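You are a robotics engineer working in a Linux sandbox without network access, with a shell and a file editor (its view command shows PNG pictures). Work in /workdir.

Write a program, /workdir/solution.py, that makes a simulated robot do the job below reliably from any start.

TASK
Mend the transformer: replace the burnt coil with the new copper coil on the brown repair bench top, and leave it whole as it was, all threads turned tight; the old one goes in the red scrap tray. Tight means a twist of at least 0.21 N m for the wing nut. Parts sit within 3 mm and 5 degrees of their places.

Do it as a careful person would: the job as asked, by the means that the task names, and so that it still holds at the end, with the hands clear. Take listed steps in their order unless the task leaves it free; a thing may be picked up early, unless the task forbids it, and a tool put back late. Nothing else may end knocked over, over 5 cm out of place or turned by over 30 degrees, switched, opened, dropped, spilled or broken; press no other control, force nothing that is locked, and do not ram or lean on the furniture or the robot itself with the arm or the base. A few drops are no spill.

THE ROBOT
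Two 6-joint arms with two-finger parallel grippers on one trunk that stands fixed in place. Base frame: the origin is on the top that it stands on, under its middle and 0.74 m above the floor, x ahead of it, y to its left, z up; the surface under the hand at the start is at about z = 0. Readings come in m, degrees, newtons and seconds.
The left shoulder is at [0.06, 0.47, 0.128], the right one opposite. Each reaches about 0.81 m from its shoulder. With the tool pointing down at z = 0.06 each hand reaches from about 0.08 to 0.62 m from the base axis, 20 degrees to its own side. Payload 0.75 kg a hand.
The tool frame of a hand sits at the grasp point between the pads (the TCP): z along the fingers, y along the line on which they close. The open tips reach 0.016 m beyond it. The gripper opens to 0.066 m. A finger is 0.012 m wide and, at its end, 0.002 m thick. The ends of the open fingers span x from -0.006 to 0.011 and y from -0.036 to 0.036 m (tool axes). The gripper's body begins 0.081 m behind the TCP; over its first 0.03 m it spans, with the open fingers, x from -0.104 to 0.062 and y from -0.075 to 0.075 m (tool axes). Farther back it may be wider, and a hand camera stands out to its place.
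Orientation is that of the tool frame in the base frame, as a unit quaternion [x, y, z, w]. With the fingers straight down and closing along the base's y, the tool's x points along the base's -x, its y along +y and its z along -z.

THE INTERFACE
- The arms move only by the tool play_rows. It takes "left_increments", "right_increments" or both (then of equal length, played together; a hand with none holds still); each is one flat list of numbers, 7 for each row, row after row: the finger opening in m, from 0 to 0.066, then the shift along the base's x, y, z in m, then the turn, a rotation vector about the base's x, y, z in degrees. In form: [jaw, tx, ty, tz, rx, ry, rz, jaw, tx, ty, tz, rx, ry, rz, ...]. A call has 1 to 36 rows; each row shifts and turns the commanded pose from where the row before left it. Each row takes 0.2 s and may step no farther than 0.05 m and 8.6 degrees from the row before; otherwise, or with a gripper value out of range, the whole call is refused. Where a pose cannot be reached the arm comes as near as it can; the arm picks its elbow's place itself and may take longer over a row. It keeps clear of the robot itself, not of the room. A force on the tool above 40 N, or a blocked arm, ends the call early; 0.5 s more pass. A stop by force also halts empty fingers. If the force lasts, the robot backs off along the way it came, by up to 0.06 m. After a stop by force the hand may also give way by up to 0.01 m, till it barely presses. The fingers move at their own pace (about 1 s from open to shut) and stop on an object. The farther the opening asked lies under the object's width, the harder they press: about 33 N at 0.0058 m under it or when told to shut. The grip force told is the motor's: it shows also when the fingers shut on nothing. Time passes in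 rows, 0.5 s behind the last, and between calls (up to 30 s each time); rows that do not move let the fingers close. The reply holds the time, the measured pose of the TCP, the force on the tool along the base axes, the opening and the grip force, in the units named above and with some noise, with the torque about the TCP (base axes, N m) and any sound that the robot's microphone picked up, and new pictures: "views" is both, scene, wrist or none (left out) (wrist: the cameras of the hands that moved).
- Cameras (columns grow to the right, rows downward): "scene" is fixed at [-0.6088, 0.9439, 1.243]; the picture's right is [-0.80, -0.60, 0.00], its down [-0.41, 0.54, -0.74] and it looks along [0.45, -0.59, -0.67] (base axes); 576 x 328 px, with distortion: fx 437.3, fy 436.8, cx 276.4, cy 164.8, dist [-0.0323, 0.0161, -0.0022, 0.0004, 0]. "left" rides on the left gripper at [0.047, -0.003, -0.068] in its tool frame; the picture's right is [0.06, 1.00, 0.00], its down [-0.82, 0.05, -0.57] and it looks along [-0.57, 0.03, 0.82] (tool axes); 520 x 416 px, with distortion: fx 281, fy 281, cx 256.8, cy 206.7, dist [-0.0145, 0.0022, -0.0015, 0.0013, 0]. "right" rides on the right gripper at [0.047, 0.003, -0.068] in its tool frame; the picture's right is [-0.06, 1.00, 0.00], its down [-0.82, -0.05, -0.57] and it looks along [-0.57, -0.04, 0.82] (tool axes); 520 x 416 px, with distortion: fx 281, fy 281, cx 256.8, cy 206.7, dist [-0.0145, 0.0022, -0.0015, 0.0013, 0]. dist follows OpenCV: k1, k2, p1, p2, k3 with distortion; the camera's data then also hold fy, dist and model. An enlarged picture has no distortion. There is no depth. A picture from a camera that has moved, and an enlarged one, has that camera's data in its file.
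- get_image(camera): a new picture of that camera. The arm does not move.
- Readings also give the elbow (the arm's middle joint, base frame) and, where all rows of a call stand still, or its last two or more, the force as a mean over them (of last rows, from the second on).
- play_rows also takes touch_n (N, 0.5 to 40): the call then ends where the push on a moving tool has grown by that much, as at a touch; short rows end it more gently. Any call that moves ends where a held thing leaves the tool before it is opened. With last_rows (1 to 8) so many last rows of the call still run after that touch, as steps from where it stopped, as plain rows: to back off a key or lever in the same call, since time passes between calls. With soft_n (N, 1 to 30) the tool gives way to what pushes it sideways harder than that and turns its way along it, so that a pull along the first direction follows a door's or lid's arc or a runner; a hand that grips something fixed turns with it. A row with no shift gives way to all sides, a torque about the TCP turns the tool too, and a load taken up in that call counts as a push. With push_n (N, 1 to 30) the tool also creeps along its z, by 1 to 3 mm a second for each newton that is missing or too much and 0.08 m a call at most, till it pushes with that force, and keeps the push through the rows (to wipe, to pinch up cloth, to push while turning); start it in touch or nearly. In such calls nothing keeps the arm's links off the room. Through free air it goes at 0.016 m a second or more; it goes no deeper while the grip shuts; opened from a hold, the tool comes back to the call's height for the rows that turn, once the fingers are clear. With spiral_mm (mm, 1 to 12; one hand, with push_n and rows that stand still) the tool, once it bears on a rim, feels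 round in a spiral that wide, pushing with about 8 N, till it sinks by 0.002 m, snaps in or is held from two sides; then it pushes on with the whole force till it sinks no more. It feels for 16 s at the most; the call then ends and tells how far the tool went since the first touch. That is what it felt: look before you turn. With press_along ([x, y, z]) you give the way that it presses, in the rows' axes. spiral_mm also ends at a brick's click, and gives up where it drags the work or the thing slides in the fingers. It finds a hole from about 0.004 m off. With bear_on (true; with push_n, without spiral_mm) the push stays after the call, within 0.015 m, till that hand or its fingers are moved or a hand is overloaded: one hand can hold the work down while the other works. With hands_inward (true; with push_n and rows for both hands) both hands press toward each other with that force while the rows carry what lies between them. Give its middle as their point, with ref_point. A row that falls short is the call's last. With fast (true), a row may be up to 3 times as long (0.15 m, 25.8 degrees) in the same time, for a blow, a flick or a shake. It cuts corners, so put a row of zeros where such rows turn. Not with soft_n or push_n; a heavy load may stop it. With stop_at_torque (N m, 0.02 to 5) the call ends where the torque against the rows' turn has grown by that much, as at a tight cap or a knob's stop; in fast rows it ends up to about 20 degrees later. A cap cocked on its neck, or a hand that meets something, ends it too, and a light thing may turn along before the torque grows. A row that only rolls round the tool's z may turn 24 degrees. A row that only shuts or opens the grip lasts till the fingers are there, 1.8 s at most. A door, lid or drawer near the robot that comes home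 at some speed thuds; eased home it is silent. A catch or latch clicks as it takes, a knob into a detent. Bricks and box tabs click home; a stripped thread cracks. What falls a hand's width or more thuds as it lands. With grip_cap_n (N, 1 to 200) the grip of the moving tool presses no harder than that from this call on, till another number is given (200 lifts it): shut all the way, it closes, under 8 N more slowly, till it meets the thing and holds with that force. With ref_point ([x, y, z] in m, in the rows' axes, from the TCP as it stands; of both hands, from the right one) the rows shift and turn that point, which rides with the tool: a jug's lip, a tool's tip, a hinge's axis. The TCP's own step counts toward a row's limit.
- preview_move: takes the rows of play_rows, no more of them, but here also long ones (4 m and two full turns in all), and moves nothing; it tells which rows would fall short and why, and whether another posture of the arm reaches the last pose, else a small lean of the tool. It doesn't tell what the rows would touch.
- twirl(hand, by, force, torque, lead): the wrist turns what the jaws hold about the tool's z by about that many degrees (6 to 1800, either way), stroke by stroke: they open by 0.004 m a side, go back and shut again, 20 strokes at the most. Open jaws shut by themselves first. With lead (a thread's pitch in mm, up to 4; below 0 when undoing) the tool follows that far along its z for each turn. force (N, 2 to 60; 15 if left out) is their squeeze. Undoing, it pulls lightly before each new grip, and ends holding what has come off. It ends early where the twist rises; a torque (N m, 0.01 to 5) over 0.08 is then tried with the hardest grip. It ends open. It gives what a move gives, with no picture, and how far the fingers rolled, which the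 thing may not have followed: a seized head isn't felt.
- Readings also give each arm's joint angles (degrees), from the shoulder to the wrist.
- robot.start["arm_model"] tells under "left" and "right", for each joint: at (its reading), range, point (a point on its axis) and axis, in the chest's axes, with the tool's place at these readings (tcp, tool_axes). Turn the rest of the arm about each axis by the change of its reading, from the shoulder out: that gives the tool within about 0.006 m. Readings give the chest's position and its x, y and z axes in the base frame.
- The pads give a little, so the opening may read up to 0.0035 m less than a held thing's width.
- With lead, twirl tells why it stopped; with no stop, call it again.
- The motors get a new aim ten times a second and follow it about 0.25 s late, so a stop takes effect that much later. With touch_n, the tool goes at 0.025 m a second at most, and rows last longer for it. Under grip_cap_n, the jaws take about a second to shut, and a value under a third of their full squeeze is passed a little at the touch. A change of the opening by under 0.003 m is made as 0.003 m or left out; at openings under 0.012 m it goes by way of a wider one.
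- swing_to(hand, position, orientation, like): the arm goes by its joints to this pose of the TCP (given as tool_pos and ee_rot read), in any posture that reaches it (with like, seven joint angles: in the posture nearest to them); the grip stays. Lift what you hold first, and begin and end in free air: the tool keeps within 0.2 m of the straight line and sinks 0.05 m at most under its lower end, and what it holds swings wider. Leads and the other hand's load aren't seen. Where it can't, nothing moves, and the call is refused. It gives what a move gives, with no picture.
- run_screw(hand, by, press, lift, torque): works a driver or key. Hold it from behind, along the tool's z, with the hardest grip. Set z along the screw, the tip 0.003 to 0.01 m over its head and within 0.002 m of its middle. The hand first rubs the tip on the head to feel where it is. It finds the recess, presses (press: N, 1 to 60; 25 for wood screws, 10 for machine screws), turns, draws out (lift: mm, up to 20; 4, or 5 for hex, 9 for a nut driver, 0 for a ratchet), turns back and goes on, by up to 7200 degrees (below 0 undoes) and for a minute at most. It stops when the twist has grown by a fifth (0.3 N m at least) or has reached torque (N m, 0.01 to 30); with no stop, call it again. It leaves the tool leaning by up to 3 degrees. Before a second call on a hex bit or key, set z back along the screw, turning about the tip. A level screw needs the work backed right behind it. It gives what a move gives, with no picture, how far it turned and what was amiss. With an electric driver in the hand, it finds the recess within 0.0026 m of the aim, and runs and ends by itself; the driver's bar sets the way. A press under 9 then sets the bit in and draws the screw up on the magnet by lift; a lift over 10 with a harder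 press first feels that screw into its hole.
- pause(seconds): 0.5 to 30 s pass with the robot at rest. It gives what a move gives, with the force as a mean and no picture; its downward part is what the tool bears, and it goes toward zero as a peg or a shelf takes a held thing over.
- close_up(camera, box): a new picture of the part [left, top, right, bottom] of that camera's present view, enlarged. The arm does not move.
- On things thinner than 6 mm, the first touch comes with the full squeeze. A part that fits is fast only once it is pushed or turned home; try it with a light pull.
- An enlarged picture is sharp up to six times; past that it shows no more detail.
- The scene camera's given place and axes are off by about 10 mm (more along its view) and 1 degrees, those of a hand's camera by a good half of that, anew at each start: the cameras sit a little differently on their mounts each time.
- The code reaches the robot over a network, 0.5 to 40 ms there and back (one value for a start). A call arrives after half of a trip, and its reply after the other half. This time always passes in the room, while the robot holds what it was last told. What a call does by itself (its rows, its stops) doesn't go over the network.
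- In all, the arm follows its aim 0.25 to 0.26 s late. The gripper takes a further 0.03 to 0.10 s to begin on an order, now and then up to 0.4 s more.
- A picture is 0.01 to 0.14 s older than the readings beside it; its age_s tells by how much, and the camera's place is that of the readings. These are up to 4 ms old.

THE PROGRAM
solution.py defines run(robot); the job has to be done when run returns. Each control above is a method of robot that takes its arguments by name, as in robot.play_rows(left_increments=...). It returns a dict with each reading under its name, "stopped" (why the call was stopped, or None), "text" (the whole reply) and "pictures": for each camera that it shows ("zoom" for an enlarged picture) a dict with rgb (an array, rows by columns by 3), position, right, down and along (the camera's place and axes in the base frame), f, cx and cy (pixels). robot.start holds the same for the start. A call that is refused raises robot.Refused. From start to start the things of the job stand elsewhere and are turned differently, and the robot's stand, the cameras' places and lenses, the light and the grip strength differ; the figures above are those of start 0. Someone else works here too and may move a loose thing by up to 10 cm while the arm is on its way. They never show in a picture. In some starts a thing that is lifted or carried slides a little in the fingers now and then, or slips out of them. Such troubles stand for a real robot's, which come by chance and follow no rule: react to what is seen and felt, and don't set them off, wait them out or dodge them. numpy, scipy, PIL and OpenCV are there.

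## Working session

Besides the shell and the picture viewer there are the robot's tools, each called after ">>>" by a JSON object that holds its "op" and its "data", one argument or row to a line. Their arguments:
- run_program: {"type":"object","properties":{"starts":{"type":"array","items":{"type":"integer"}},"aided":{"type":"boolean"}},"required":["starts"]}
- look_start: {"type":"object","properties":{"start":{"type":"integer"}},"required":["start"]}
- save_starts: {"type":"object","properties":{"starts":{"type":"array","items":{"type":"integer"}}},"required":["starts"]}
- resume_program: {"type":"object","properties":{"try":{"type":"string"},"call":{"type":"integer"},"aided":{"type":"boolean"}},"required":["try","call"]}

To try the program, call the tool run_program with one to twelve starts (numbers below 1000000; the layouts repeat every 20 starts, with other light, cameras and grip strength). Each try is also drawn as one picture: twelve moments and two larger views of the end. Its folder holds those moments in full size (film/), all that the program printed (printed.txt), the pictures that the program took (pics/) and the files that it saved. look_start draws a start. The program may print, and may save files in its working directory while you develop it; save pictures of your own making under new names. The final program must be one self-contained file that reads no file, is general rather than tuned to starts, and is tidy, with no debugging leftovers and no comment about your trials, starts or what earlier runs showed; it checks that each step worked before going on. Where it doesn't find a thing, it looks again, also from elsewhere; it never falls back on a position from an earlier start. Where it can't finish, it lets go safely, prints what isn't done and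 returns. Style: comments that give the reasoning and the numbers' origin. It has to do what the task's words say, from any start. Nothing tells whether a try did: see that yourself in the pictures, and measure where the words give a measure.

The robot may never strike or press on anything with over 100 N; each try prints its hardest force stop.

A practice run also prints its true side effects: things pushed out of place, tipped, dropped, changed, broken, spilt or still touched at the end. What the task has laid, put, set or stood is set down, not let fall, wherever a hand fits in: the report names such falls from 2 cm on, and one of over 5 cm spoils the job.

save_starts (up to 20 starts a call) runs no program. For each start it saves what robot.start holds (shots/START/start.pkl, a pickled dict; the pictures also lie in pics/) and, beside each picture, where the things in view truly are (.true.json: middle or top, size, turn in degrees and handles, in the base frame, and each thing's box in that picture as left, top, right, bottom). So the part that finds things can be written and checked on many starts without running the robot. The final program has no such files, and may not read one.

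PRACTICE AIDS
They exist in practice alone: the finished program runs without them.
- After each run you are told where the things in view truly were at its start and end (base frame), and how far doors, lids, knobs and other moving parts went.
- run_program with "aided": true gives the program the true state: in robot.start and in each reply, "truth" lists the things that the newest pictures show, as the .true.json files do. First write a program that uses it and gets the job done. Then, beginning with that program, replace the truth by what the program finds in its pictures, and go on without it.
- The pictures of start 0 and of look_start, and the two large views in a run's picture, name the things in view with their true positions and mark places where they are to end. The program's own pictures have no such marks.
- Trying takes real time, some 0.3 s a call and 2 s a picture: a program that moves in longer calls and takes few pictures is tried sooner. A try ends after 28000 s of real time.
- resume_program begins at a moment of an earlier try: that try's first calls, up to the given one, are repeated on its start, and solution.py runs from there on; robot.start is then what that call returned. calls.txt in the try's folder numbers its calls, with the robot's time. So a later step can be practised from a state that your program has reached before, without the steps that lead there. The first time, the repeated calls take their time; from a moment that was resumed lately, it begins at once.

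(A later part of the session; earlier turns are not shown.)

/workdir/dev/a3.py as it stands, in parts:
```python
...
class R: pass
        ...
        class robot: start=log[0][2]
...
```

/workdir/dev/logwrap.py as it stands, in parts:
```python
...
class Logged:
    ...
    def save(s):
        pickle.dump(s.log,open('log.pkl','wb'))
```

```bash
cd /workdir; sed -n 2025,2283p solution.py
```

```text
        return along < 2.1 * MM and across < 2.1 * MM and up < 3 * MM


# ---------------------------------------------------------------- the wing nuts
#
# The fingers spin a free nut by its wing tips, half a turn a stroke. The true tool axis is off the
# wrist's, and the arm drifts as it rolls, so the hand centres itself by sight before each stroke.

class Turner(Fitter):
    """Turns the wing nuts. A way of 1 undoes, one of -1 tightens."""

    # Openings that give the full squeeze on the wing tips (33 mm) and on the hub (13 mm).
    ON_WINGS, ON_HUB = 0.025, 0.004

    @staticmethod
    def rise(nut):
        """How far the nut is above its seat."""
        return nut.fitted[2, 3] - nut.seat[2, 3]

    @staticmethod
    def turned(nut, turn):
        nut.fitted = pose(UP * PITCH * turn / (2 * np.pi)) @ nut.fitted @ pose(R=rz(turn))

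    def meet(self, hand, nut, twist, hub=False):
        """Look at the nut and stand ready, at its wing tips or across its hub, with about this twist of the wrist."""
        self.see(hand, nut)
        # At the hub, the fingertips stay 3 mm above the nut's underside.
        grip = down(UP * (TIPS + 3 * MM), np.pi / 2) if hub else nut.grip()
        goal = self.facing(hand, self.where(nut), grip, twist) @ grip
        turn = hand.polar(goal)[2] - hand.twist()
        if abs(turn) > 1 * DEG:
            hand.rows(hand.roll_rows(turn, nut.opening))
        tol, tol_z = (0.8 * MM, 1.0 * MM) if hub else (1.0 * MM, 1.5 * MM)
        hand.place(goal, tol=tol, tol_z=tol_z, tilt=1.5 * DEG, yaw=2.5 * DEG)

    def go_to_nut(self, nut, twist):
        """Bring the nearer hand to the wing tips of a nut on its stud. Returns that hand."""
        hand = self.nearest(self.where(nut))
        self.use(hand)
        hand.jaw = nut.opening
        if np.linalg.norm(gap(hand.tool(), self.where(nut))[:2]) > 0.01:
            goal = self.facing(hand, self.where(nut), nut.grip(), twist) @ nut.grip()
            self.fly(hand, shifted(goal, UP * 0.028), SAFE + 0.02)
        self.meet(hand, nut, twist)
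        return hand

    def stroke(self, hand, nut, way, most=np.inf):
        """Grip the wing tips and turn, following the thread, till the wrist is a quarter turn past its middle."""
        start = hand.twist()
        turn = np.clip(way * np.pi / 2 - start, -most, most)
        rows = hand.roll_rows(turn, self.ON_WINGS)
        lead = np.r_[0, 0, 0, PITCH * turn / (2 * np.pi) / len(rows), 0, 0, 0]
        stopped = hand.rows([np.r_[self.ON_WINGS, np.zeros(6)]] + [row + lead for row in rows])
        self.turned(nut, hand.twist() - start)
        return stopped

    def regrip(self, hand, nut, way):
        """Open, roll back and stand ready at the wing tips again."""
        back = -way * np.pi / 2
        hand.rows([np.r_[nut.opening, np.zeros(6)]] + hand.roll_rows(back - hand.twist(), nut.opening))
        self.meet(hand, nut, back)

    def wrench(self, nut, way, most, torque=np.inf):
        """Pinch the hub, so that the fingers' flanks drive the wings, and turn. Tells whether the torque was reached.

        This bears far more twist than the grip on the wing tips, which holds by friction alone.
        """
        hand = self.go_to_nut(nut, -way * 70 * DEG)
        self.meet(hand, nut, -way * 70 * DEG, hub=True)
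        hand.grip(self.ON_HUB)
        start, felt = hand.twist(), [0.0, 0.0]
        end = way * min(way * start + most, 150 * DEG)
        for _ in range(88):
            if way * (end - hand.twist()) < 5 * DEG or np.mean(felt[-2:]) >= torque:
                break
            # The steps shrink as the torque nears, so that it is not passed by much and the thread stays whole.
            step = (15 if way > 0 else np.clip((torque - felt[-1]) * 25, 1.5, 6)) * DEG
            at_rest = [np.r_[self.ON_HUB, np.zeros(6)]] * 2
            stopped = hand.rows(hand.roll_rows(way * step, self.ON_HUB, 8 * DEG) + at_rest)
            # The torque is told twice, by its noisy reading and by how far the last joint lags.
            lag = abs(hand.ik(hand.command, hand.q)[5] - hand.q[5])
            felt.append((abs(hand.torque[2]) + lag * hand.STIFFNESS[5]) / 2)
            if stopped:
                break
        # The fingers turn by some 20 degrees before they meet the wings.
        self.turned(nut, hand.twist() - start - way * 20 * DEG)
        hand.relax()
        hand.grip(nut.opening)
        return np.mean(felt[-2:]) >= torque

    def unscrew(self, nut):
        """Break the nut loose, spin it until it comes up with a light pull, and lift it off."""
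        if not nut.moved and self.rise(nut) < 0.3 * MM:
            self.wrench(nut, 1, 130 * DEG)
        hand = self.go_to_nut(nut, -np.pi / 2)
        # The thread holds for 6 mm, that is 12 strokes; the pulls begin three strokes early.
        for _ in range(30):
            stopped = self.stroke(hand, nut, 1)
            if not stopped and self.rise(nut) > 4.5 * MM:
                before = hand.command
                rose = -hand.dip(-7 * MM)
                if rose > 3.5 * MM:
                    nut.fitted = pose(UP * rose) @ nut.fitted
                    self.lift(hand, nut)
                    return
                hand.aim([before])
            self.regrip(hand, nut, 1)
        raise Failed('the %s does not come off' % nut.name)

    def screw_on(self, nut):
        """Set the nut on its stud, unless it is there, and spin it down until it is seen to be nearly home."""
        if nut.fitted is None:
            hand = self.fetch(nut, self.core() @ nut.seat)
            self.fit_on(hand)
            hand.hold(None)
        else:
            hand = self.go_to_nut(nut, np.pi / 2)
        for _ in range(30):
            left = (self.rise(nut) - 0.1 * MM) / PITCH * 2 * np.pi
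            if left < 15 * DEG:
                return
            self.stroke(hand, nut, -1, left)
            self.regrip(hand, nut, -1)
        raise Failed('the %s does not go down' % nut.name)

    def tighten(self, nut, torque):
        """Turn the nut to this torque. That counts only where it is home, and not jammed on the way."""
        for _ in range(5):
            if nut.fitted is None or self.rise(nut) > 0.8 * MM:
                self.screw_on(nut)
            if self.wrench(nut, -1, 2 * np.pi, torque) and self.rise(nut) < 0.8 * MM:
                return
        raise Failed('the %s does not get tight' % nut.name)


# ---------------------------------------------------------------- the job

class Job(Turner):
    """The steps. Each looks at how things stand first, so that it can be begun again after a mishap."""

    # The torque that is felt includes up to 0.15 N m of the wrist's friction. So 0.47 leaves half as
    # much again as the task's 0.21, and 0.42 is enough to check a nut without driving it much further.
    TIGHT, STILL_TIGHT = 0.47, 0.42

    def steps(self):
        """The job, step by step: what is to be done, the method that does it and its arguments."""
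        yield 'find the transformer', self.begin
        yield 'find the burnt coil, the new one and the scrap tray', self.survey
        for part in (*self.nuts, self.channel, self.bar):
            yield 'take off the ' + part.name, self.lay_aside, part
        yield 'put the burnt coil in the scrap tray', self.scrap, self.burnt
        for part in (self.new, self.bar, self.channel):
            yield 'fit the ' + part.name, self.install, part
        for nut in self.nuts:
            yield 'screw on the ' + nut.name, self.screw_on, nut
        for nut in reversed(self.nuts):
            yield 'tighten the ' + nut.name, self.tighten, nut, self.TIGHT
        # Drawing down one end of the channel can ease the other.
        yield 'check the ' + self.nuts[1].name, self.tighten, self.nuts[1], self.STILL_TIGHT
        yield 'take the hands clear', self.finish

    def begin(self):
        # Nothing is known yet of what stands beside the fingers, so they go straight up before anything else.
        for hand in self.hands:
            hand.sync()
            hand.go(shifted(hand.T, [0, 0, 0.03]), shifted(hand.T, [-0.02, 0, 0.04]), step=0.015)
        self.find_core()

    def lay_aside(self, part):
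        if part.fitted is not None and part.shape is NUT:
            self.unscrew(part)
        elif not self.holder(part) and self.above_core(self.where(part)[:3, 3], 0.02):
            self.fetch(part)
        if self.holder(part):
            self.park(self.holder(part))

    def scrapped(self, coil):
        """Whether the coil is in the tray: a coil there has its middle 2 cm or more from the walls."""
        if coil.T is None:
            return False
        middle = apply(inv(self.tray.T) @ coil.T, coil.centre)
        return bool(np.all(np.abs(middle[:2]) < self.tray.size[:2] / 2 - 0.02))

    def scrap(self, coil):
        if self.scrapped(coil):
            return
        hand = self.fetch(coil, shifted(self.tray.T, UP * 0.03))

        def in_tray():
            T = pose([*self.tray.T[:2, 3], 4 * MM], rz(hand.polar(self.tray.T)[0]))
            return self.facing(hand, T, inv(coil.in_hand), 0.0)

        # The tray is loose too, so it is looked at before and after, from where all of its rim shows.
        self.carry(hand, shifted(in_tray(), UP * 0.17))
        self.see(hand, self.tray)
        self.set_down(hand, in_tray())
        self.fly(hand, shifted(hand.tool(), UP * 0.1), 0.0)
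        self.see(hand, self.tray)
        if not self.scrapped(coil):
            raise Crooked(hand)

    def install(self, part):
        if self.seated(part):
            return
        hand = self.fetch(part, self.core() @ part.seat)
        self.fit_on(hand)
        self.let_go(hand, part)
        self.see(hand, part)
        if not self.seated(part):
            raise Crooked(hand)

    def finish(self):
        for hand in self.hands:
            self.rest(hand)

    def persist(self, step, *arguments):
        """Do a step; after a mishap, find what has got away, or lay down what is held badly, and begin it again."""
        mishap = None
        for _ in range(12):
            try:
                if isinstance(mishap, Lost):
                    self.find_core()
                elif isinstance(mishap, Missing):
                    self.locate(mishap.args[0], self.where(mishap.args[0]))
                elif isinstance(mishap, Crooked) and mishap.args[0].held:
                    self.park(mishap.args[0])
                return step(*arguments)
            except MISHAPS as error:
                mishap = error
        raise Failed('too many mishaps')

    def give_up(self):
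        """Lay down what is held, on a free place if that can be done, and take the hands clear."""
        troubles = *TROUBLES, self.robot.Refused
        for hand in self.hands:
            with suppress(*troubles):
                if hand.held:
                    self.park(hand)
            with suppress(*troubles):
                if hand.held:
                    self.press(hand, most=30)
            with suppress(*troubles):
                hand.hold(None)
                hand.relax()
                hand.grip(min(hand.width + 12 * MM, OPEN))
                self.rest(hand)


def run(robot):
    job = Job(robot)
    steps = job.steps()
    for what, *step in steps:
        try:
            job.persist(*step)
        except (*TROUBLES, robot.Refused) as trouble:
            job.give_up()
            print('Stopped: %s.' % trouble, 'Not done:', '; '.join([what] + [later[0] for later in steps]))
            return
    print('The transformer is mended and the burnt coil is in the scrap tray.')
```

```bash
cd /workdir; cat > solution.py <<'E'
import numpy as np
from scipy.spatial.transform import Rotation as Rot
def run(robot):
    def show(tag, r):
        print(tag, 'wrist %.1f' % r['left_joint angles'][-1], 'twist %.2f' % r['left_torque'][2], 'grip %.4f' % r['left_grip_width'], r.get('stopped'))
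    r = robot.start
    show('at resume', r)
    z = Rot.from_quat(r['left_ee_rot']).as_matrix()[:, 2]
    def roll(a):
        return robot.play_rows(left_increments=[0.004, 0, 0, 0, *(z * a)] + [0.004, 0, 0, 0, 0, 0, 0] * 3)
    show('still', roll(0))
    # back through the free play, where only the wrist's friction is felt, and on until the nut breaks loose
    for i in range(40):
        show('undo %d' % (2.5 * (i + 1)), roll(-2.5))
E
```

```text
(no output)
```

>>> {"op": "resume_program", "data": {
  "try": "052_start205",
  "call": 884
}}

```text
start 205: the program ran to its end; ended at 1247 s after 41 calls; force stops 0; side effects: trafo nut1 is still touched; picture: runs/054_start205/film.png
truly, at the start (base frame, m): copper coil middle [0.205, 0.065, 0.056], turned -90.0 degrees; copper coil middle [0.317, -0.06, 0.03], turned -166.0 degrees; copper coil middle [0.205, -0.045, 0.056], turned -90.0 degrees; clamp channel middle [0.205, 0.01, 0.093], turned -90.0 degrees; burnt coil middle [0.205, 0.01, 0.056], turned -90.0 degrees; red scrap tray top [0.235, 0.285, 0.004], turned -90.0 degrees; red scrap tray middle [0.235, 0.285, 0.015], turned -90.0 degrees; leaflet middle [0.482, -0.03, 0.133], turned -83.0 degrees; transformer core middle [0.205, 0.01, 0.057], turned -90.0 degrees
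truly, at the end (base frame, m): copper coil middle [0.205, 0.065, 0.056], turned -90.0 degrees; copper coil middle [0.205, 0.01, 0.056], turned 90.0 degrees; copper coil middle [0.205, -0.045, 0.056], turned -90.0 degrees; clamp channel middle [0.205, 0.01, 0.093], turned -90.0 degrees; wing nut middle [0.205, 0.096, 0.107], turned 126.0 degrees; wing nut middle [0.205, -0.076, 0.107], turned 50.0 degrees; burnt coil middle [0.235, 0.285, 0.034], turned -49.0 degrees; red scrap tray top [0.235, 0.285, 0.004], turned -90.0 degrees; transformer core middle [0.205, 0.01, 0.057], turned -90.0 degrees; red scrap tray middle [0.235, 0.285, 0.015], turned -90.0 degrees; yellow wound tooth middle [-0.065, -0.25, 0.034], turned -84.0 degrees; leaflet middle [0.482, -0.03, 0.133], turned -83.0 degrees
at resume wrist -43.4 twist 0.50 grip 0.0124 None
still wrist -43.7 twist 0.48 grip 0.0124 None
undo 2 wrist -42.6 twist 0.26 grip 0.0119 None
undo 5 wrist -40.2 twist 0.14 grip 0.0116 None
undo 7 wrist -38.3 twist -0.06 grip 0.0114 None
undo 10 wrist -35.3 twist 0.01 grip 0.0113 None
undo 12 wrist -33.3 twist -0.02 grip 0.0113 None
undo 15 wrist -30.5 twist -0.05 grip 0.0112 None
undo 17 wrist -28.8 twist -0.15 grip 0.0113 None
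undo 20 wrist -26.3 twist -0.17 grip 0.0113 None
undo 22 wrist -23.2 twist -0.12 grip 0.0114 None
undo 25 wrist -21.0 twist -0.21 grip 0.0115 None
undo 27 wrist -18.8 twist -0.16 grip 0.0116 None
undo 30 wrist -15.9 twist -0.12 grip 0.0118 None
undo 32 wrist -13.5 twist -0.18 grip 0.0118 None
undo 35 wrist -10.3 twist -0.06 grip 0.0118 None
undo 37 wrist -8.5 twist -0.10 grip 0.0118 None
undo 40 wrist -5.6 twist -0.09 grip 0.0118 None
undo 42 wrist -2.9 twist -0.11 grip 0.0118 None
undo 45 wrist -0.5 twist -0.10 grip 0.0118 None
undo 47 wrist 2.0 twist -0.04 grip 0.0118 None
undo 50 wrist 5.0 twist 0.00 grip 0.0116 None
undo 52 wrist 7.2 twist 0.00 grip 0.0115 None
undo 55 wrist 10.0 twist -0.02 grip 0.0113 None
undo 57 wrist 12.8 twist 0.01 grip 0.0113 None
undo 60 wrist 15.1 twist 0.00 grip 0.0112 None
undo 62 wrist 17.4 twist -0.13 grip 0.0112 None
undo 65 wrist 19.0 twist -0.28 grip 0.0113 None
undo 67 wrist 20.8 twist -0.41 grip 0.0114 None
undo 70 wrist 23.6 twist -0.42 grip 0.0118 None
undo 72 wrist 26.1 twist -0.46 grip 0.0120 None
undo 75 wrist 28.7 twist -0.40 grip 0.0124 None
undo 77 wrist 31.1 twist -0.50 grip 0.0125 None
undo 80 wrist 33.3 twist -0.48 grip 0.0126 None
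undo 82 wrist 36.2 twist -0.48 grip 0.0128 None
undo 85 wrist 38.4 twist -0.47 grip 0.0127 None
undo 87 wrist 40.9 twist -0.43 grip 0.0126 None
undo 90 wrist 43.5 twist -0.43 grip 0.0124 None
undo 92 wrist 46.4 twist -0.38 grip 0.0121 None
undo 95 wrist 48.9 twist -0.34 grip 0.0120 None
undo 97 wrist 51.3 twist -0.34 grip 0.0120 None
undo 100 wrist 54.1 twist -0.27 grip 0.0119 None
```

```bash
cd /workdir; cp dev/old/r052/solution.py solution.py; md5sum solution.py
```

```text
1f369f2afb90d0e81ec9143d626ca4e4  solution.py
```

>>> {"op": "run_program", "data": {
  "starts": [214,215,216,217,218,219]
}}

```text
start 214: the program ran to its end; ended at 1206 s after 891 calls; force stops 0; side effects: none; picture: runs/055_start214/film.png
truly, at the start (base frame, m): copper coil middle [0.255, 0.015, 0.056], turned -90.0 degrees; copper coil middle [0.195, -0.374, 0.03], turned -38.0 degrees; copper coil middle [0.255, -0.095, 0.056], turned -90.0 degrees; laminated bar middle [0.255, -0.04, 0.088], turned -90.0 degrees; clamp channel middle [0.255, -0.04, 0.093], turned -90.0 degrees; wing nut middle [0.255, 0.046, 0.107], turned -90.0 degrees; wing nut middle [0.255, -0.126, 0.107], turned -90.0 degrees; burnt coil middle [0.255, -0.04, 0.056], turned -90.0 degrees; red scrap tray top [0.285, 0.235, 0.004], turned -90.0 degrees; transformer core middle [0.255, -0.04, 0.057], turned -90.0 degrees; leaflet middle [0.453, -0.175, 0.133], turned -90.0 degrees; red scrap tray middle [0.285, 0.235, 0.015], turned -90.0 degrees; yellow wound tooth middle [-0.015, -0.3, 0.034], turned -84.0 degrees
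truly, at the end (base frame, m): copper coil middle [0.255, 0.015, 0.056], turned -90.0 degrees; copper coil middle [0.256, -0.04, 0.056], turned 90.0 degrees; copper coil middle [0.255, -0.095, 0.056], turned -90.0 degrees; laminated bar middle [0.255, -0.04, 0.088], turned -90.0 degrees; clamp channel middle [0.255, -0.04, 0.093], turned -90.0 degrees; wing nut middle [0.255, 0.046, 0.107], turned -143.0 degrees; wing nut middle [0.255, -0.126, 0.107], turned 52.0 degrees; burnt coil middle [0.287, 0.236, 0.034], turned -46.0 degrees; red scrap tray top [0.285, 0.235, 0.004], turned -90.0 degrees; yellow wound tooth middle [-0.015, -0.3, 0.034], turned -84.0 degrees; red scrap tray middle [0.285, 0.235, 0.015], turned -90.0 degrees; transformer core middle [0.255, -0.04, 0.057], turned -90.0 degrees; leaflet middle [0.453, -0.175, 0.133], turned -90.0 degrees
The transformer is mended and the burnt coil is in the scrap tray.

start 215: the program ran to its end; ended at 1256 s after 880 calls; force stops 0; side effects: none; picture: runs/055_start215/film.png
truly, at the start (base frame, m): copper coil middle [0.105, 0.015, 0.056], turned -90.0 degrees; copper coil middle [0.103, -0.25, 0.03], turned -10.0 degrees; copper coil middle [0.105, -0.095, 0.056], turned -90.0 degrees; clamp channel middle [0.105, -0.04, 0.093], turned -90.0 degrees; wing nut middle [0.105, 0.046, 0.107], turned -90.0 degrees; wing nut middle [0.105, -0.126, 0.107], turned -90.0 degrees; burnt coil middle [0.105, -0.04, 0.056], turned -90.0 degrees; red scrap tray top [0.135, 0.235, 0.004], turned -90.0 degrees; leaflet middle [0.357, -0.127, 0.133], turned -92.0 degrees; transformer core middle [0.105, -0.04, 0.057], turned -90.0 degrees; red scrap tray middle [0.135, 0.235, 0.015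], turned -90.0 degrees
truly, at the end (base frame, m): copper coil middle [0.105, 0.015, 0.056], turned -90.0 degrees; copper coil middle [0.105, -0.04, 0.056], turned -90.0 degrees; copper coil middle [0.105, -0.095, 0.056], turned -90.0 degrees; clamp channel middle [0.104, -0.04, 0.093], turned -90.0 degrees; wing nut middle [0.105, 0.046, 0.107], turned 38.0 degrees; wing nut middle [0.105, -0.126, 0.107], turned 57.0 degrees; burnt coil middle [0.137, 0.238, 0.034], turned -71.0 degrees; red scrap tray top [0.135, 0.235, 0.004], turned -90.0 degrees; red scrap tray middle [0.135, 0.235, 0.015], turned -90.0 degrees; leaflet middle [0.357, -0.127, 0.133], turned -92.0 degrees; transformer core middle [0.105, -0.04, 0.057], turned -90.0 degrees
The transformer is mended and the burnt coil is in the scrap tray.

start 216: the program ran to its end; ended at 1262 s after 906 calls; force stops 0; side effects: none; picture: runs/055_start216/film.png
truly, at the start (base frame, m): copper coil middle [0.105, -0.035, 0.056], turned -90.0 degrees; copper coil middle [0.004, -0.237, 0.03], turned -86.0 degrees; copper coil middle [0.105, -0.145, 0.056], turned -90.0 degrees; clamp channel middle [0.105, -0.09, 0.093], turned -90.0 degrees; wing nut middle [0.105, -0.004, 0.107], turned -90.0 degrees; wing nut middle [0.105, -0.176, 0.107], turned -90.0 degrees; burnt coil middle [0.105, -0.09, 0.056], turned -90.0 degrees; red scrap tray top [0.135, 0.185, 0.004], turned -90.0 degrees; leaflet middle [0.307, -0.207, 0.133], turned -95.0 degrees; transformer core middle [0.105, -0.09, 0.057], turned -90.0 degrees
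truly, at the end (base frame, m): copper coil middle [0.105, -0.035, 0.056], turned -90.0 degrees; copper coil middle [0.105, -0.09, 0.056], turned -90.0 degrees; copper coil middle [0.105, -0.145, 0.056], turned -90.0 degrees; laminated bar middle [0.105, -0.09, 0.088], turned -90.0 degrees; clamp channel middle [0.105, -0.091, 0.093], turned -90.0 degrees; wing nut middle [0.105, -0.004, 0.107], turned 15.0 degrees; wing nut middle [0.105, -0.176, 0.107], turned 46.0 degrees; burnt coil middle [0.137, 0.187, 0.034], turned -75.0 degrees; red scrap tray top [0.135, 0.185, 0.004], turned -90.0 degrees; leaflet middle [0.307, -0.207, 0.133], turned -95.0 degrees; red scrap tray middle [0.135, 0.185, 0.015], turned -90.0 degrees; transformer core middle [0.105, -0.09, 0.057], turned -90.0 degrees; yellow wound tooth middle [-0.165, -0.35, 0.034], turned -84.0 degrees
The transformer is mended and the burnt coil is in the scrap tray.

start 217: the program ran to its end; ended at 1172 s after 857 calls; force stops 0; side effects: none; picture: runs/055_start217/film.png
truly, at the start (base frame, m): copper coil middle [0.205, 0.015, 0.056], turned -90.0 degrees; copper coil middle [0.189, -0.233, 0.03], turned -156.0 degrees; copper coil middle [0.205, -0.095, 0.056], turned -90.0 degrees; laminated bar middle [0.205, -0.04, 0.088], turned -90.0 degrees; clamp channel middle [0.205, -0.04, 0.093], turned -90.0 degrees; wing nut middle [0.205, 0.046, 0.107], turned -90.0 degrees; wing nut middle [0.205, -0.126, 0.107], turned -90.0 degrees; burnt coil middle [0.205, -0.04, 0.056], turned -90.0 degrees; red scrap tray top [0.235, 0.235, 0.004], turned -90.0 degrees; leaflet middle [0.466, 0.028, 0.133], turned -99.0 degrees; transformer core middle [0.205, -0.04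, 0.057], turned -90.0 degrees; red scrap tray middle [0.235, 0.235, 0.015], turned -90.0 degrees
truly, at the end (base frame, m): copper coil middle [0.205, 0.015, 0.056], turned -90.0 degrees; copper coil middle [0.205, -0.04, 0.056], turned -90.0 degrees; copper coil middle [0.205, -0.095, 0.056], turned -90.0 degrees; laminated bar middle [0.204, -0.04, 0.088], turned -90.0 degrees; clamp channel middle [0.204, -0.04, 0.093], turned -90.0 degrees; wing nut middle [0.205, 0.046, 0.107], turned -144.0 degrees; wing nut middle [0.205, -0.126, 0.107], turned 51.0 degrees; burnt coil middle [0.235, 0.238, 0.034], turned -53.0 degrees; red scrap tray top [0.235, 0.235, 0.004], turned -90.0 degrees; red scrap tray middle [0.235, 0.235, 0.015], turned -90.0 degrees; yellow wound tooth middle [-0.065, -0.3, 0.034], turned -84.0 degrees; transformer core middle [0.205, -0.04, 0.057], turned -90.0 degrees; leaflet middle [0.466, 0.028, 0.133], turned -99.0 degrees
The transformer is mended and the burnt coil is in the scrap tray.

start 218: the program ran to its end; ended at 1234 s after 906 calls; force stops 0; side effects: none; picture: runs/055_start218/film.png
truly, at the start (base frame, m): copper coil middle [0.205, -0.035, 0.056], turned -90.0 degrees; copper coil middle [-0.026, -0.24, 0.03], turned 18.0 degrees; copper coil middle [0.205, -0.145, 0.056], turned -90.0 degrees; laminated bar middle [0.205, -0.09, 0.088], turned -90.0 degrees; clamp channel middle [0.205, -0.09, 0.093], turned -90.0 degrees; wing nut middle [0.205, -0.004, 0.107], turned -90.0 degrees; wing nut middle [0.205, -0.176, 0.107], turned -90.0 degrees; burnt coil middle [0.205, -0.09, 0.056], turned -90.0 degrees; red scrap tray top [0.235, 0.185, 0.004], turned -90.0 degrees; leaflet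 middle [0.468, -0.118, 0.133], turned -96.0 degrees; transformer core middle [0.205, -0.09, 0.057], turned -90.0 degrees; red scrap tray middle [0.235, 0.185, 0.015], turned -90.0 degrees; yellow wound tooth middle [-0.065, -0.35, 0.034], turned -84.0 degrees
truly, at the end (base frame, m): copper coil middle [0.205, -0.035, 0.056], turned -90.0 degrees; copper coil middle [0.205, -0.09, 0.056], turned -90.0 degrees; copper coil middle [0.205, -0.145, 0.056], turned -90.0 degrees; laminated bar middle [0.205, -0.09, 0.088], turned -90.0 degrees; clamp channel middle [0.205, -0.091, 0.093], turned -90.0 degrees; wing nut middle [0.205, -0.004, 0.107], turned 41.0 degrees; wing nut middle [0.205, -0.176, 0.107], turned 36.0 degrees; burnt coil middle [0.234, 0.185, 0.034], turned -57.0 degrees; red scrap tray top [0.235, 0.185, 0.004], turned -90.0 degrees; red scrap tray middle [0.235, 0.185, 0.015], turned -90.0 degrees; transformer core middle [0.205, -0.09, 0.057], turned -90.0 degrees; yellow wound tooth middle [-0.065, -0.35, 0.034], turned -84.0 degrees; leaflet middle [0.468, -0.118, 0.133], turned -96.0 degrees
The transformer is mended and the burnt coil is in the scrap tray.

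start 219: the program ran to its end; ended at 1352 s after 968 calls; force stops 0; side effects: none; picture: runs/055_start219/film.png
truly, at the start (base frame, m): copper coil middle [0.105, 0.015, 0.056], turned -90.0 degrees; copper coil middle [0.04, -0.221, 0.03], turned -54.0 degrees; copper coil middle [0.105, -0.095, 0.056], turned -90.0 degrees; clamp channel middle [0.105, -0.04, 0.093], turned -90.0 degrees; wing nut middle [0.105, 0.046, 0.107], turned -90.0 degrees; wing nut middle [0.105, -0.126, 0.107], turned -90.0 degrees; burnt coil middle [0.105, -0.04, 0.056], turned -90.0 degrees; red scrap tray top [0.135, 0.235, 0.004], turned -90.0 degrees; leaflet middle [0.276, -0.168, 0.133], turned -93.0 degrees; transformer core middle [0.105, -0.04, 0.057], turned -90.0 degrees; red scrap tray middle [0.135, 0.235, 0.015], turned -90.0 degrees
truly, at the end (base frame, m): copper coil middle [0.105, 0.015, 0.056], turned -90.0 degrees; copper coil middle [0.105, -0.04, 0.056], turned -90.0 degrees; copper coil middle [0.105, -0.095, 0.056], turned -90.0 degrees; clamp channel middle [0.105, -0.041, 0.093], turned -90.0 degrees; wing nut middle [0.105, 0.046, 0.107], turned -148.0 degrees; wing nut middle [0.105, -0.126, 0.107], turned 60.0 degrees; burnt coil middle [0.134, 0.237, 0.034], turned -73.0 degrees; red scrap tray top [0.135, 0.235, 0.004], turned -90.0 degrees; leaflet middle [0.276, -0.168, 0.133], turned -93.0 degrees; red scrap tray middle [0.135, 0.235, 0.015], turned -90.0 degrees; transformer core middle [0.105, -0.04, 0.057], turned -90.0 degrees
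The transformer is mended and the burnt coil is in the scrap tray.
```

```bash
cd /workdir; md5sum solution.py; for d in runs/052_* runs/053_* runs/055_*; do cmp -s $d/solution.py solution.py || echo "differs $d"; done
cat runs/05[235]_*/calls.txt | awk '{$1="";$2="";$3=""; print}' | sort | uniq -c | sort -rn | head
cat runs/05[235]_*/printed.txt | sort | uniq -c
python3 - <<'E'
import glob, json, numpy as np
from PIL import Image, ImageDraw
ds=sorted(glob.glob('runs/05[235]_*'))
W,H=400,300
m=Image.new('RGB',(W*5,H*4))
for i,d in enumerate(ds):
    f=sorted(glob.glob(d+'/film/*.png'))[-1]
    im=Image.open(f).convert('RGB')
    w,h=im.size
    im=im.crop((int(.22*w),int(.18*h),int(.78*w),int(.92*h))).resize((W,H),Image.LANCZOS)
    ImageDraw.Draw(im).text((4,4),d[-3:],fill='yellow')
    m.paste(im,((i%5)*W,(i//5)*H))
m.save('/tmp/ends.png'); print(w,h)
E
cat runs/055_start219/pics/$(ls runs/055_start219/pics | grep right.json | sed -n 20p) | head -c 700
```

```text
1f369f2afb90d0e81ec9143d626ca4e4  solution.py
  10651    play_rows
   2967    get_image
   2441    close_up
   1572    preview_move
     42    swing_to
     20 The transformer is mended and the burnt coil is in the scrap tray.
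640 400
{"position": [0.0617, -0.1174, 0.1901], "right": [0.1784, 0.9839, -0.0083], "down": [0.8, -0.1402, 0.5833], "along": [0.5729, -0.1107, -0.8121], "f": 281.0, "cx": 256.8, "cy": 206.7, "fy": 281.0, "dist": [-0.0145, 0.0022, -0.0015, 0.0013, 0], "model": "radial", "age_s": 0.136}
```

View /tmp/ends.png

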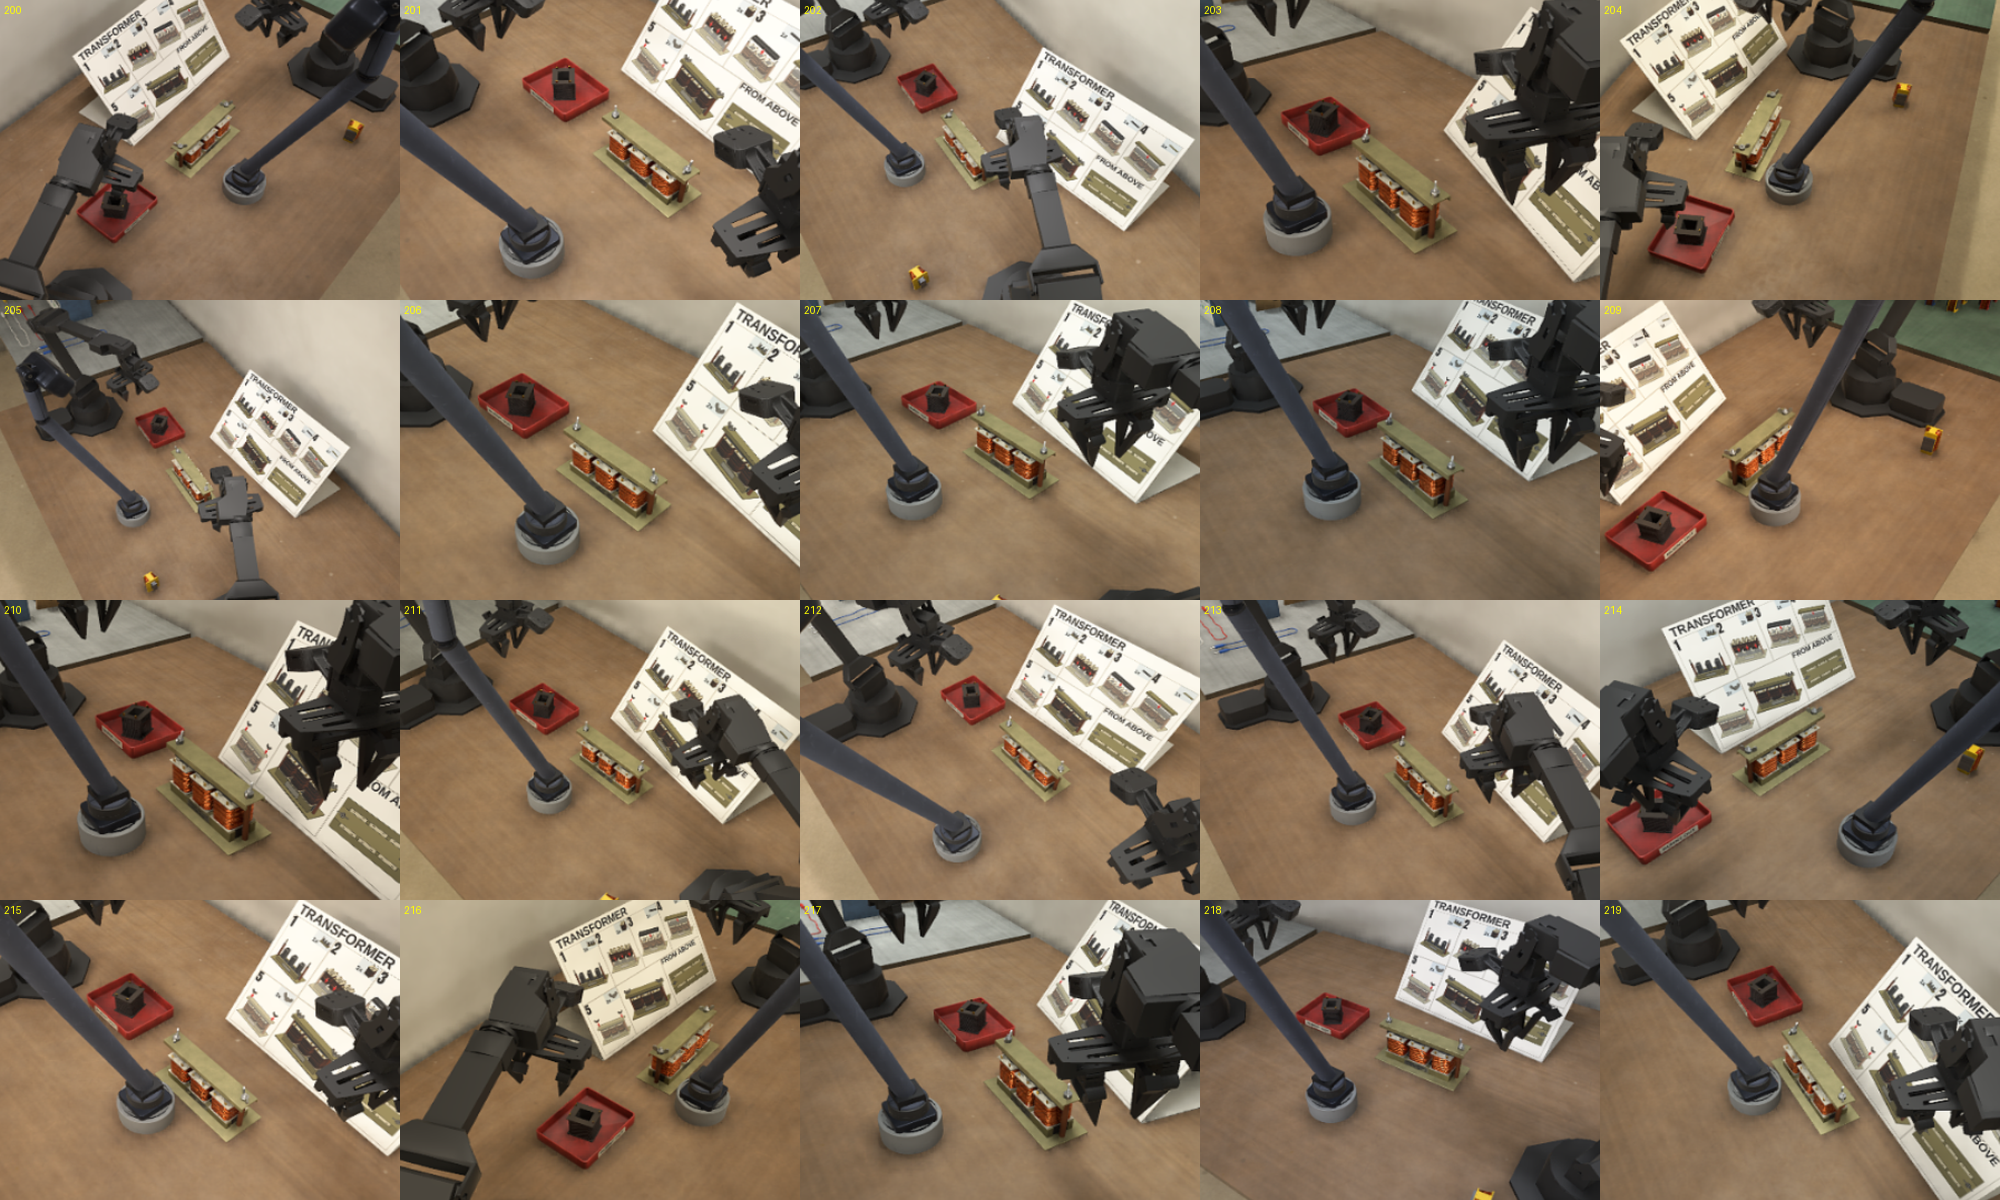

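```bash
cd /workdir; grep -n "def locate" -A48 solution.py | cut -c1-130; for d in runs/05[235]_* runs/051_*; do echo -n "${d##*start}:$(ls $d/pics | grep 'scene.png' | cut -c1-3 | tr '\n' ',') "; done
```

```text
1747:    def locate(self, part, near):
1748-        """Find a part again: where it was, where something new lies round there, and then all over the bench."""
1749-        part.T = part.fitted = None
1750-        T, views = self.search(part, near)
1751-        for hand in [None, *sorted(self.hands, key=lambda hand: hand.polar(near)[1])]:
1752-            if T is None and hand:
1753-                views = list(self.scan(hand))
1754-                if part.shape is not NUT:
1755-                    T = self.spot(part, views, lambda view: hunt(part.shape, view, most=3))
1756-            if T is None:
1757-                places = sorted(self.strangers(views), key=lambda p: np.linalg.norm(p - near[:3, 3]))[:3]
1758-                T = next((T for T, _ in (self.search(part, pose(p, near)) for p in places) if T is not None), None)
1759-        if T is None:
1760-            raise Failed('the %s is nowhere to be seen' % part.name)
1761-        part.T = T if T[:3, 0] @ near[:3, 0] > 0 else T @ HALF_TURN
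1762-        if part.seat is not None:
1763-            # It may have fallen on its guide.
1764-            off = inv(self.core() @ part.seat) @ part.T
1765-            if np.hypot(*off[:2, 3]) < 4 * MM and off[2, 2] > np.cos(10 * DEG):
1766-                part.fitted, part.T = part.seat @ off, None
1767-
1768-    def see_core(self, hand, views, without=None):
1769-        fit = hand.learn_pose(views, without)
1770-        if not fit.good and fit.count >= 40:
1771-            raise Lost()
1772-
1773-    def see(self, hand, part):
1774-        """Look at a part where it is thought to be and correct its pose."""
1775-        views = hand.inspect(part, self.where(part))
1776-        if part.fitted is None:
1777-            # What stands upright is as level as the bench; what lies, or is seen at a slant, is less sure to be.
1778-            slant = 1.2 * DEG + 0.1 * min(np.arccos(np.clip(part.T[2, 2], -1, 1)) + tilt_of(hand.T), 50 * DEG)
1779-            spread = np.r_[7 * MM, 7 * MM, 4 * MM, slant, slant, 6 * DEG]
1780-        else:
1781-            self.see_core(hand, views, without=part)
1782-            spread = np.r_[1 * MM, 1 * MM, 1.5 * MM, 0.5 * DEG, 0.5 * DEG, 1 * DEG]
1783-            for view in views:
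1784-                view.cover = Shape().add(view.cover).add(self.assembly(without=part), self.core(), edges=False)
1785-        tries = [(0, 1), (0, 0.3)]
1786-        if part.shape is NUT:
1787-            # A nut need not have followed the fingers.
1788-            views, spread[5] = views[1:], 10 * DEG
1789-            tries += [(turn, 1) for turn in (25, -25, 50, -50, 75, -75)]
1790-        fits = []
1791-        for turn, share in tries:
1792-            fits.append(part.fit(views, self.where(part) @ at(0, turn=turn * DEG), share * spread))
1793-            if fits[-1].match > 0.55:
1794-                break
1795-        fit = max(fits, key=lambda f: f.match)
200:000, 201:000, 202:000, 203:000, 204:000, 205:000, 206:000, 207:000, 208:000, 209:000, 210:000, 211:000, 212:000, 213:000, 214:000, 215:000, 216:000, 217:000, 218:000, 219:000, 113:000, 114:000, 115:000, 116:000, 117:000, 118:000, 119:000, 124:000, 
```

```bash
cd /workdir; python3 - <<'E'
import glob, json, os, numpy as np
for d in sorted(glob.glob('runs/051_*'))+sorted(glob.glob('runs/05[235]_*')):
    fs=sorted(glob.glob(d+'/pics/*.json'))
    zoom={int(os.path.basename(f)[:3]) for f in fs if 'zoom' in f}
    first=sorted(zoom)
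    wide=[int(os.path.basename(f)[:3]) for f in fs if 'zoom' not in f and 'scene' not in f]
    # wide looks with no close-up after them, once the survey is over, grouped in bursts
    lone=[n for n in wide if n+1 not in zoom and n>150]
    groups=[]
    for n in lone:
        if groups and n-groups[-1][-1]<25: groups[-1].append(n)
        else: groups.append([n])
    print(d[-3:], len(zoom), ' '.join('%d(%d)'%(g[0],len(g)) for g in groups))
E
```

```text
113 120 433(3)
114 125 450(2)
115 127 445(5)
116 128 448(2) 653(1)
117 119 449(5)
118 120 449(2)
119 121 435(2) 496(3)
124 129 449(5)
200 121 447(2)
201 119 451(2)
202 120 436(2)
203 120 441(2)
204 128 473(2)
205 121 444(2)
206 125 435(2)
207 119 247(1) 456(2)
208 123 443(2)
209 122 459(2)
210 119 444(2)
211 118 447(2)
212 124 447(2)
213 127 445(2)
214 126 436(2) 590(3)
215 123 455(2)
216 123 474(2)
217 119 444(2)
218 122 457(2)
219 121 419(5)
```

```bash
cd /workdir; python3 - <<'E'
import glob, os
from PIL import Image, ImageDraw
W,H=200,160
rows=[('055_start214',560,625),('055_start219',405,470),('055_start219',470,560),('053_start207',225,275)]
m=Image.new('RGB',(W*10,H*7))
y=0
for d,a,b in rows:
    fs=[f for f in sorted(glob.glob('runs/%s/pics/*.png'%d)) if 'zoom' not in f and a<=int(os.path.basename(f)[:3])<b][:20]
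    for i,f in enumerate(fs):
        im=Image.open(f).convert('RGB').resize((W,H),Image.LANCZOS)
        ImageDraw.Draw(im).text((3,3),d[-3:]+' '+os.path.basename(f)[:5],fill='yellow')
        m.paste(im,((i%10)*W,(y+i//10)*H))
    y+=(len(fs)+9)//10
m.save('/tmp/m.png'); print(y)
E
```

```text
6
```

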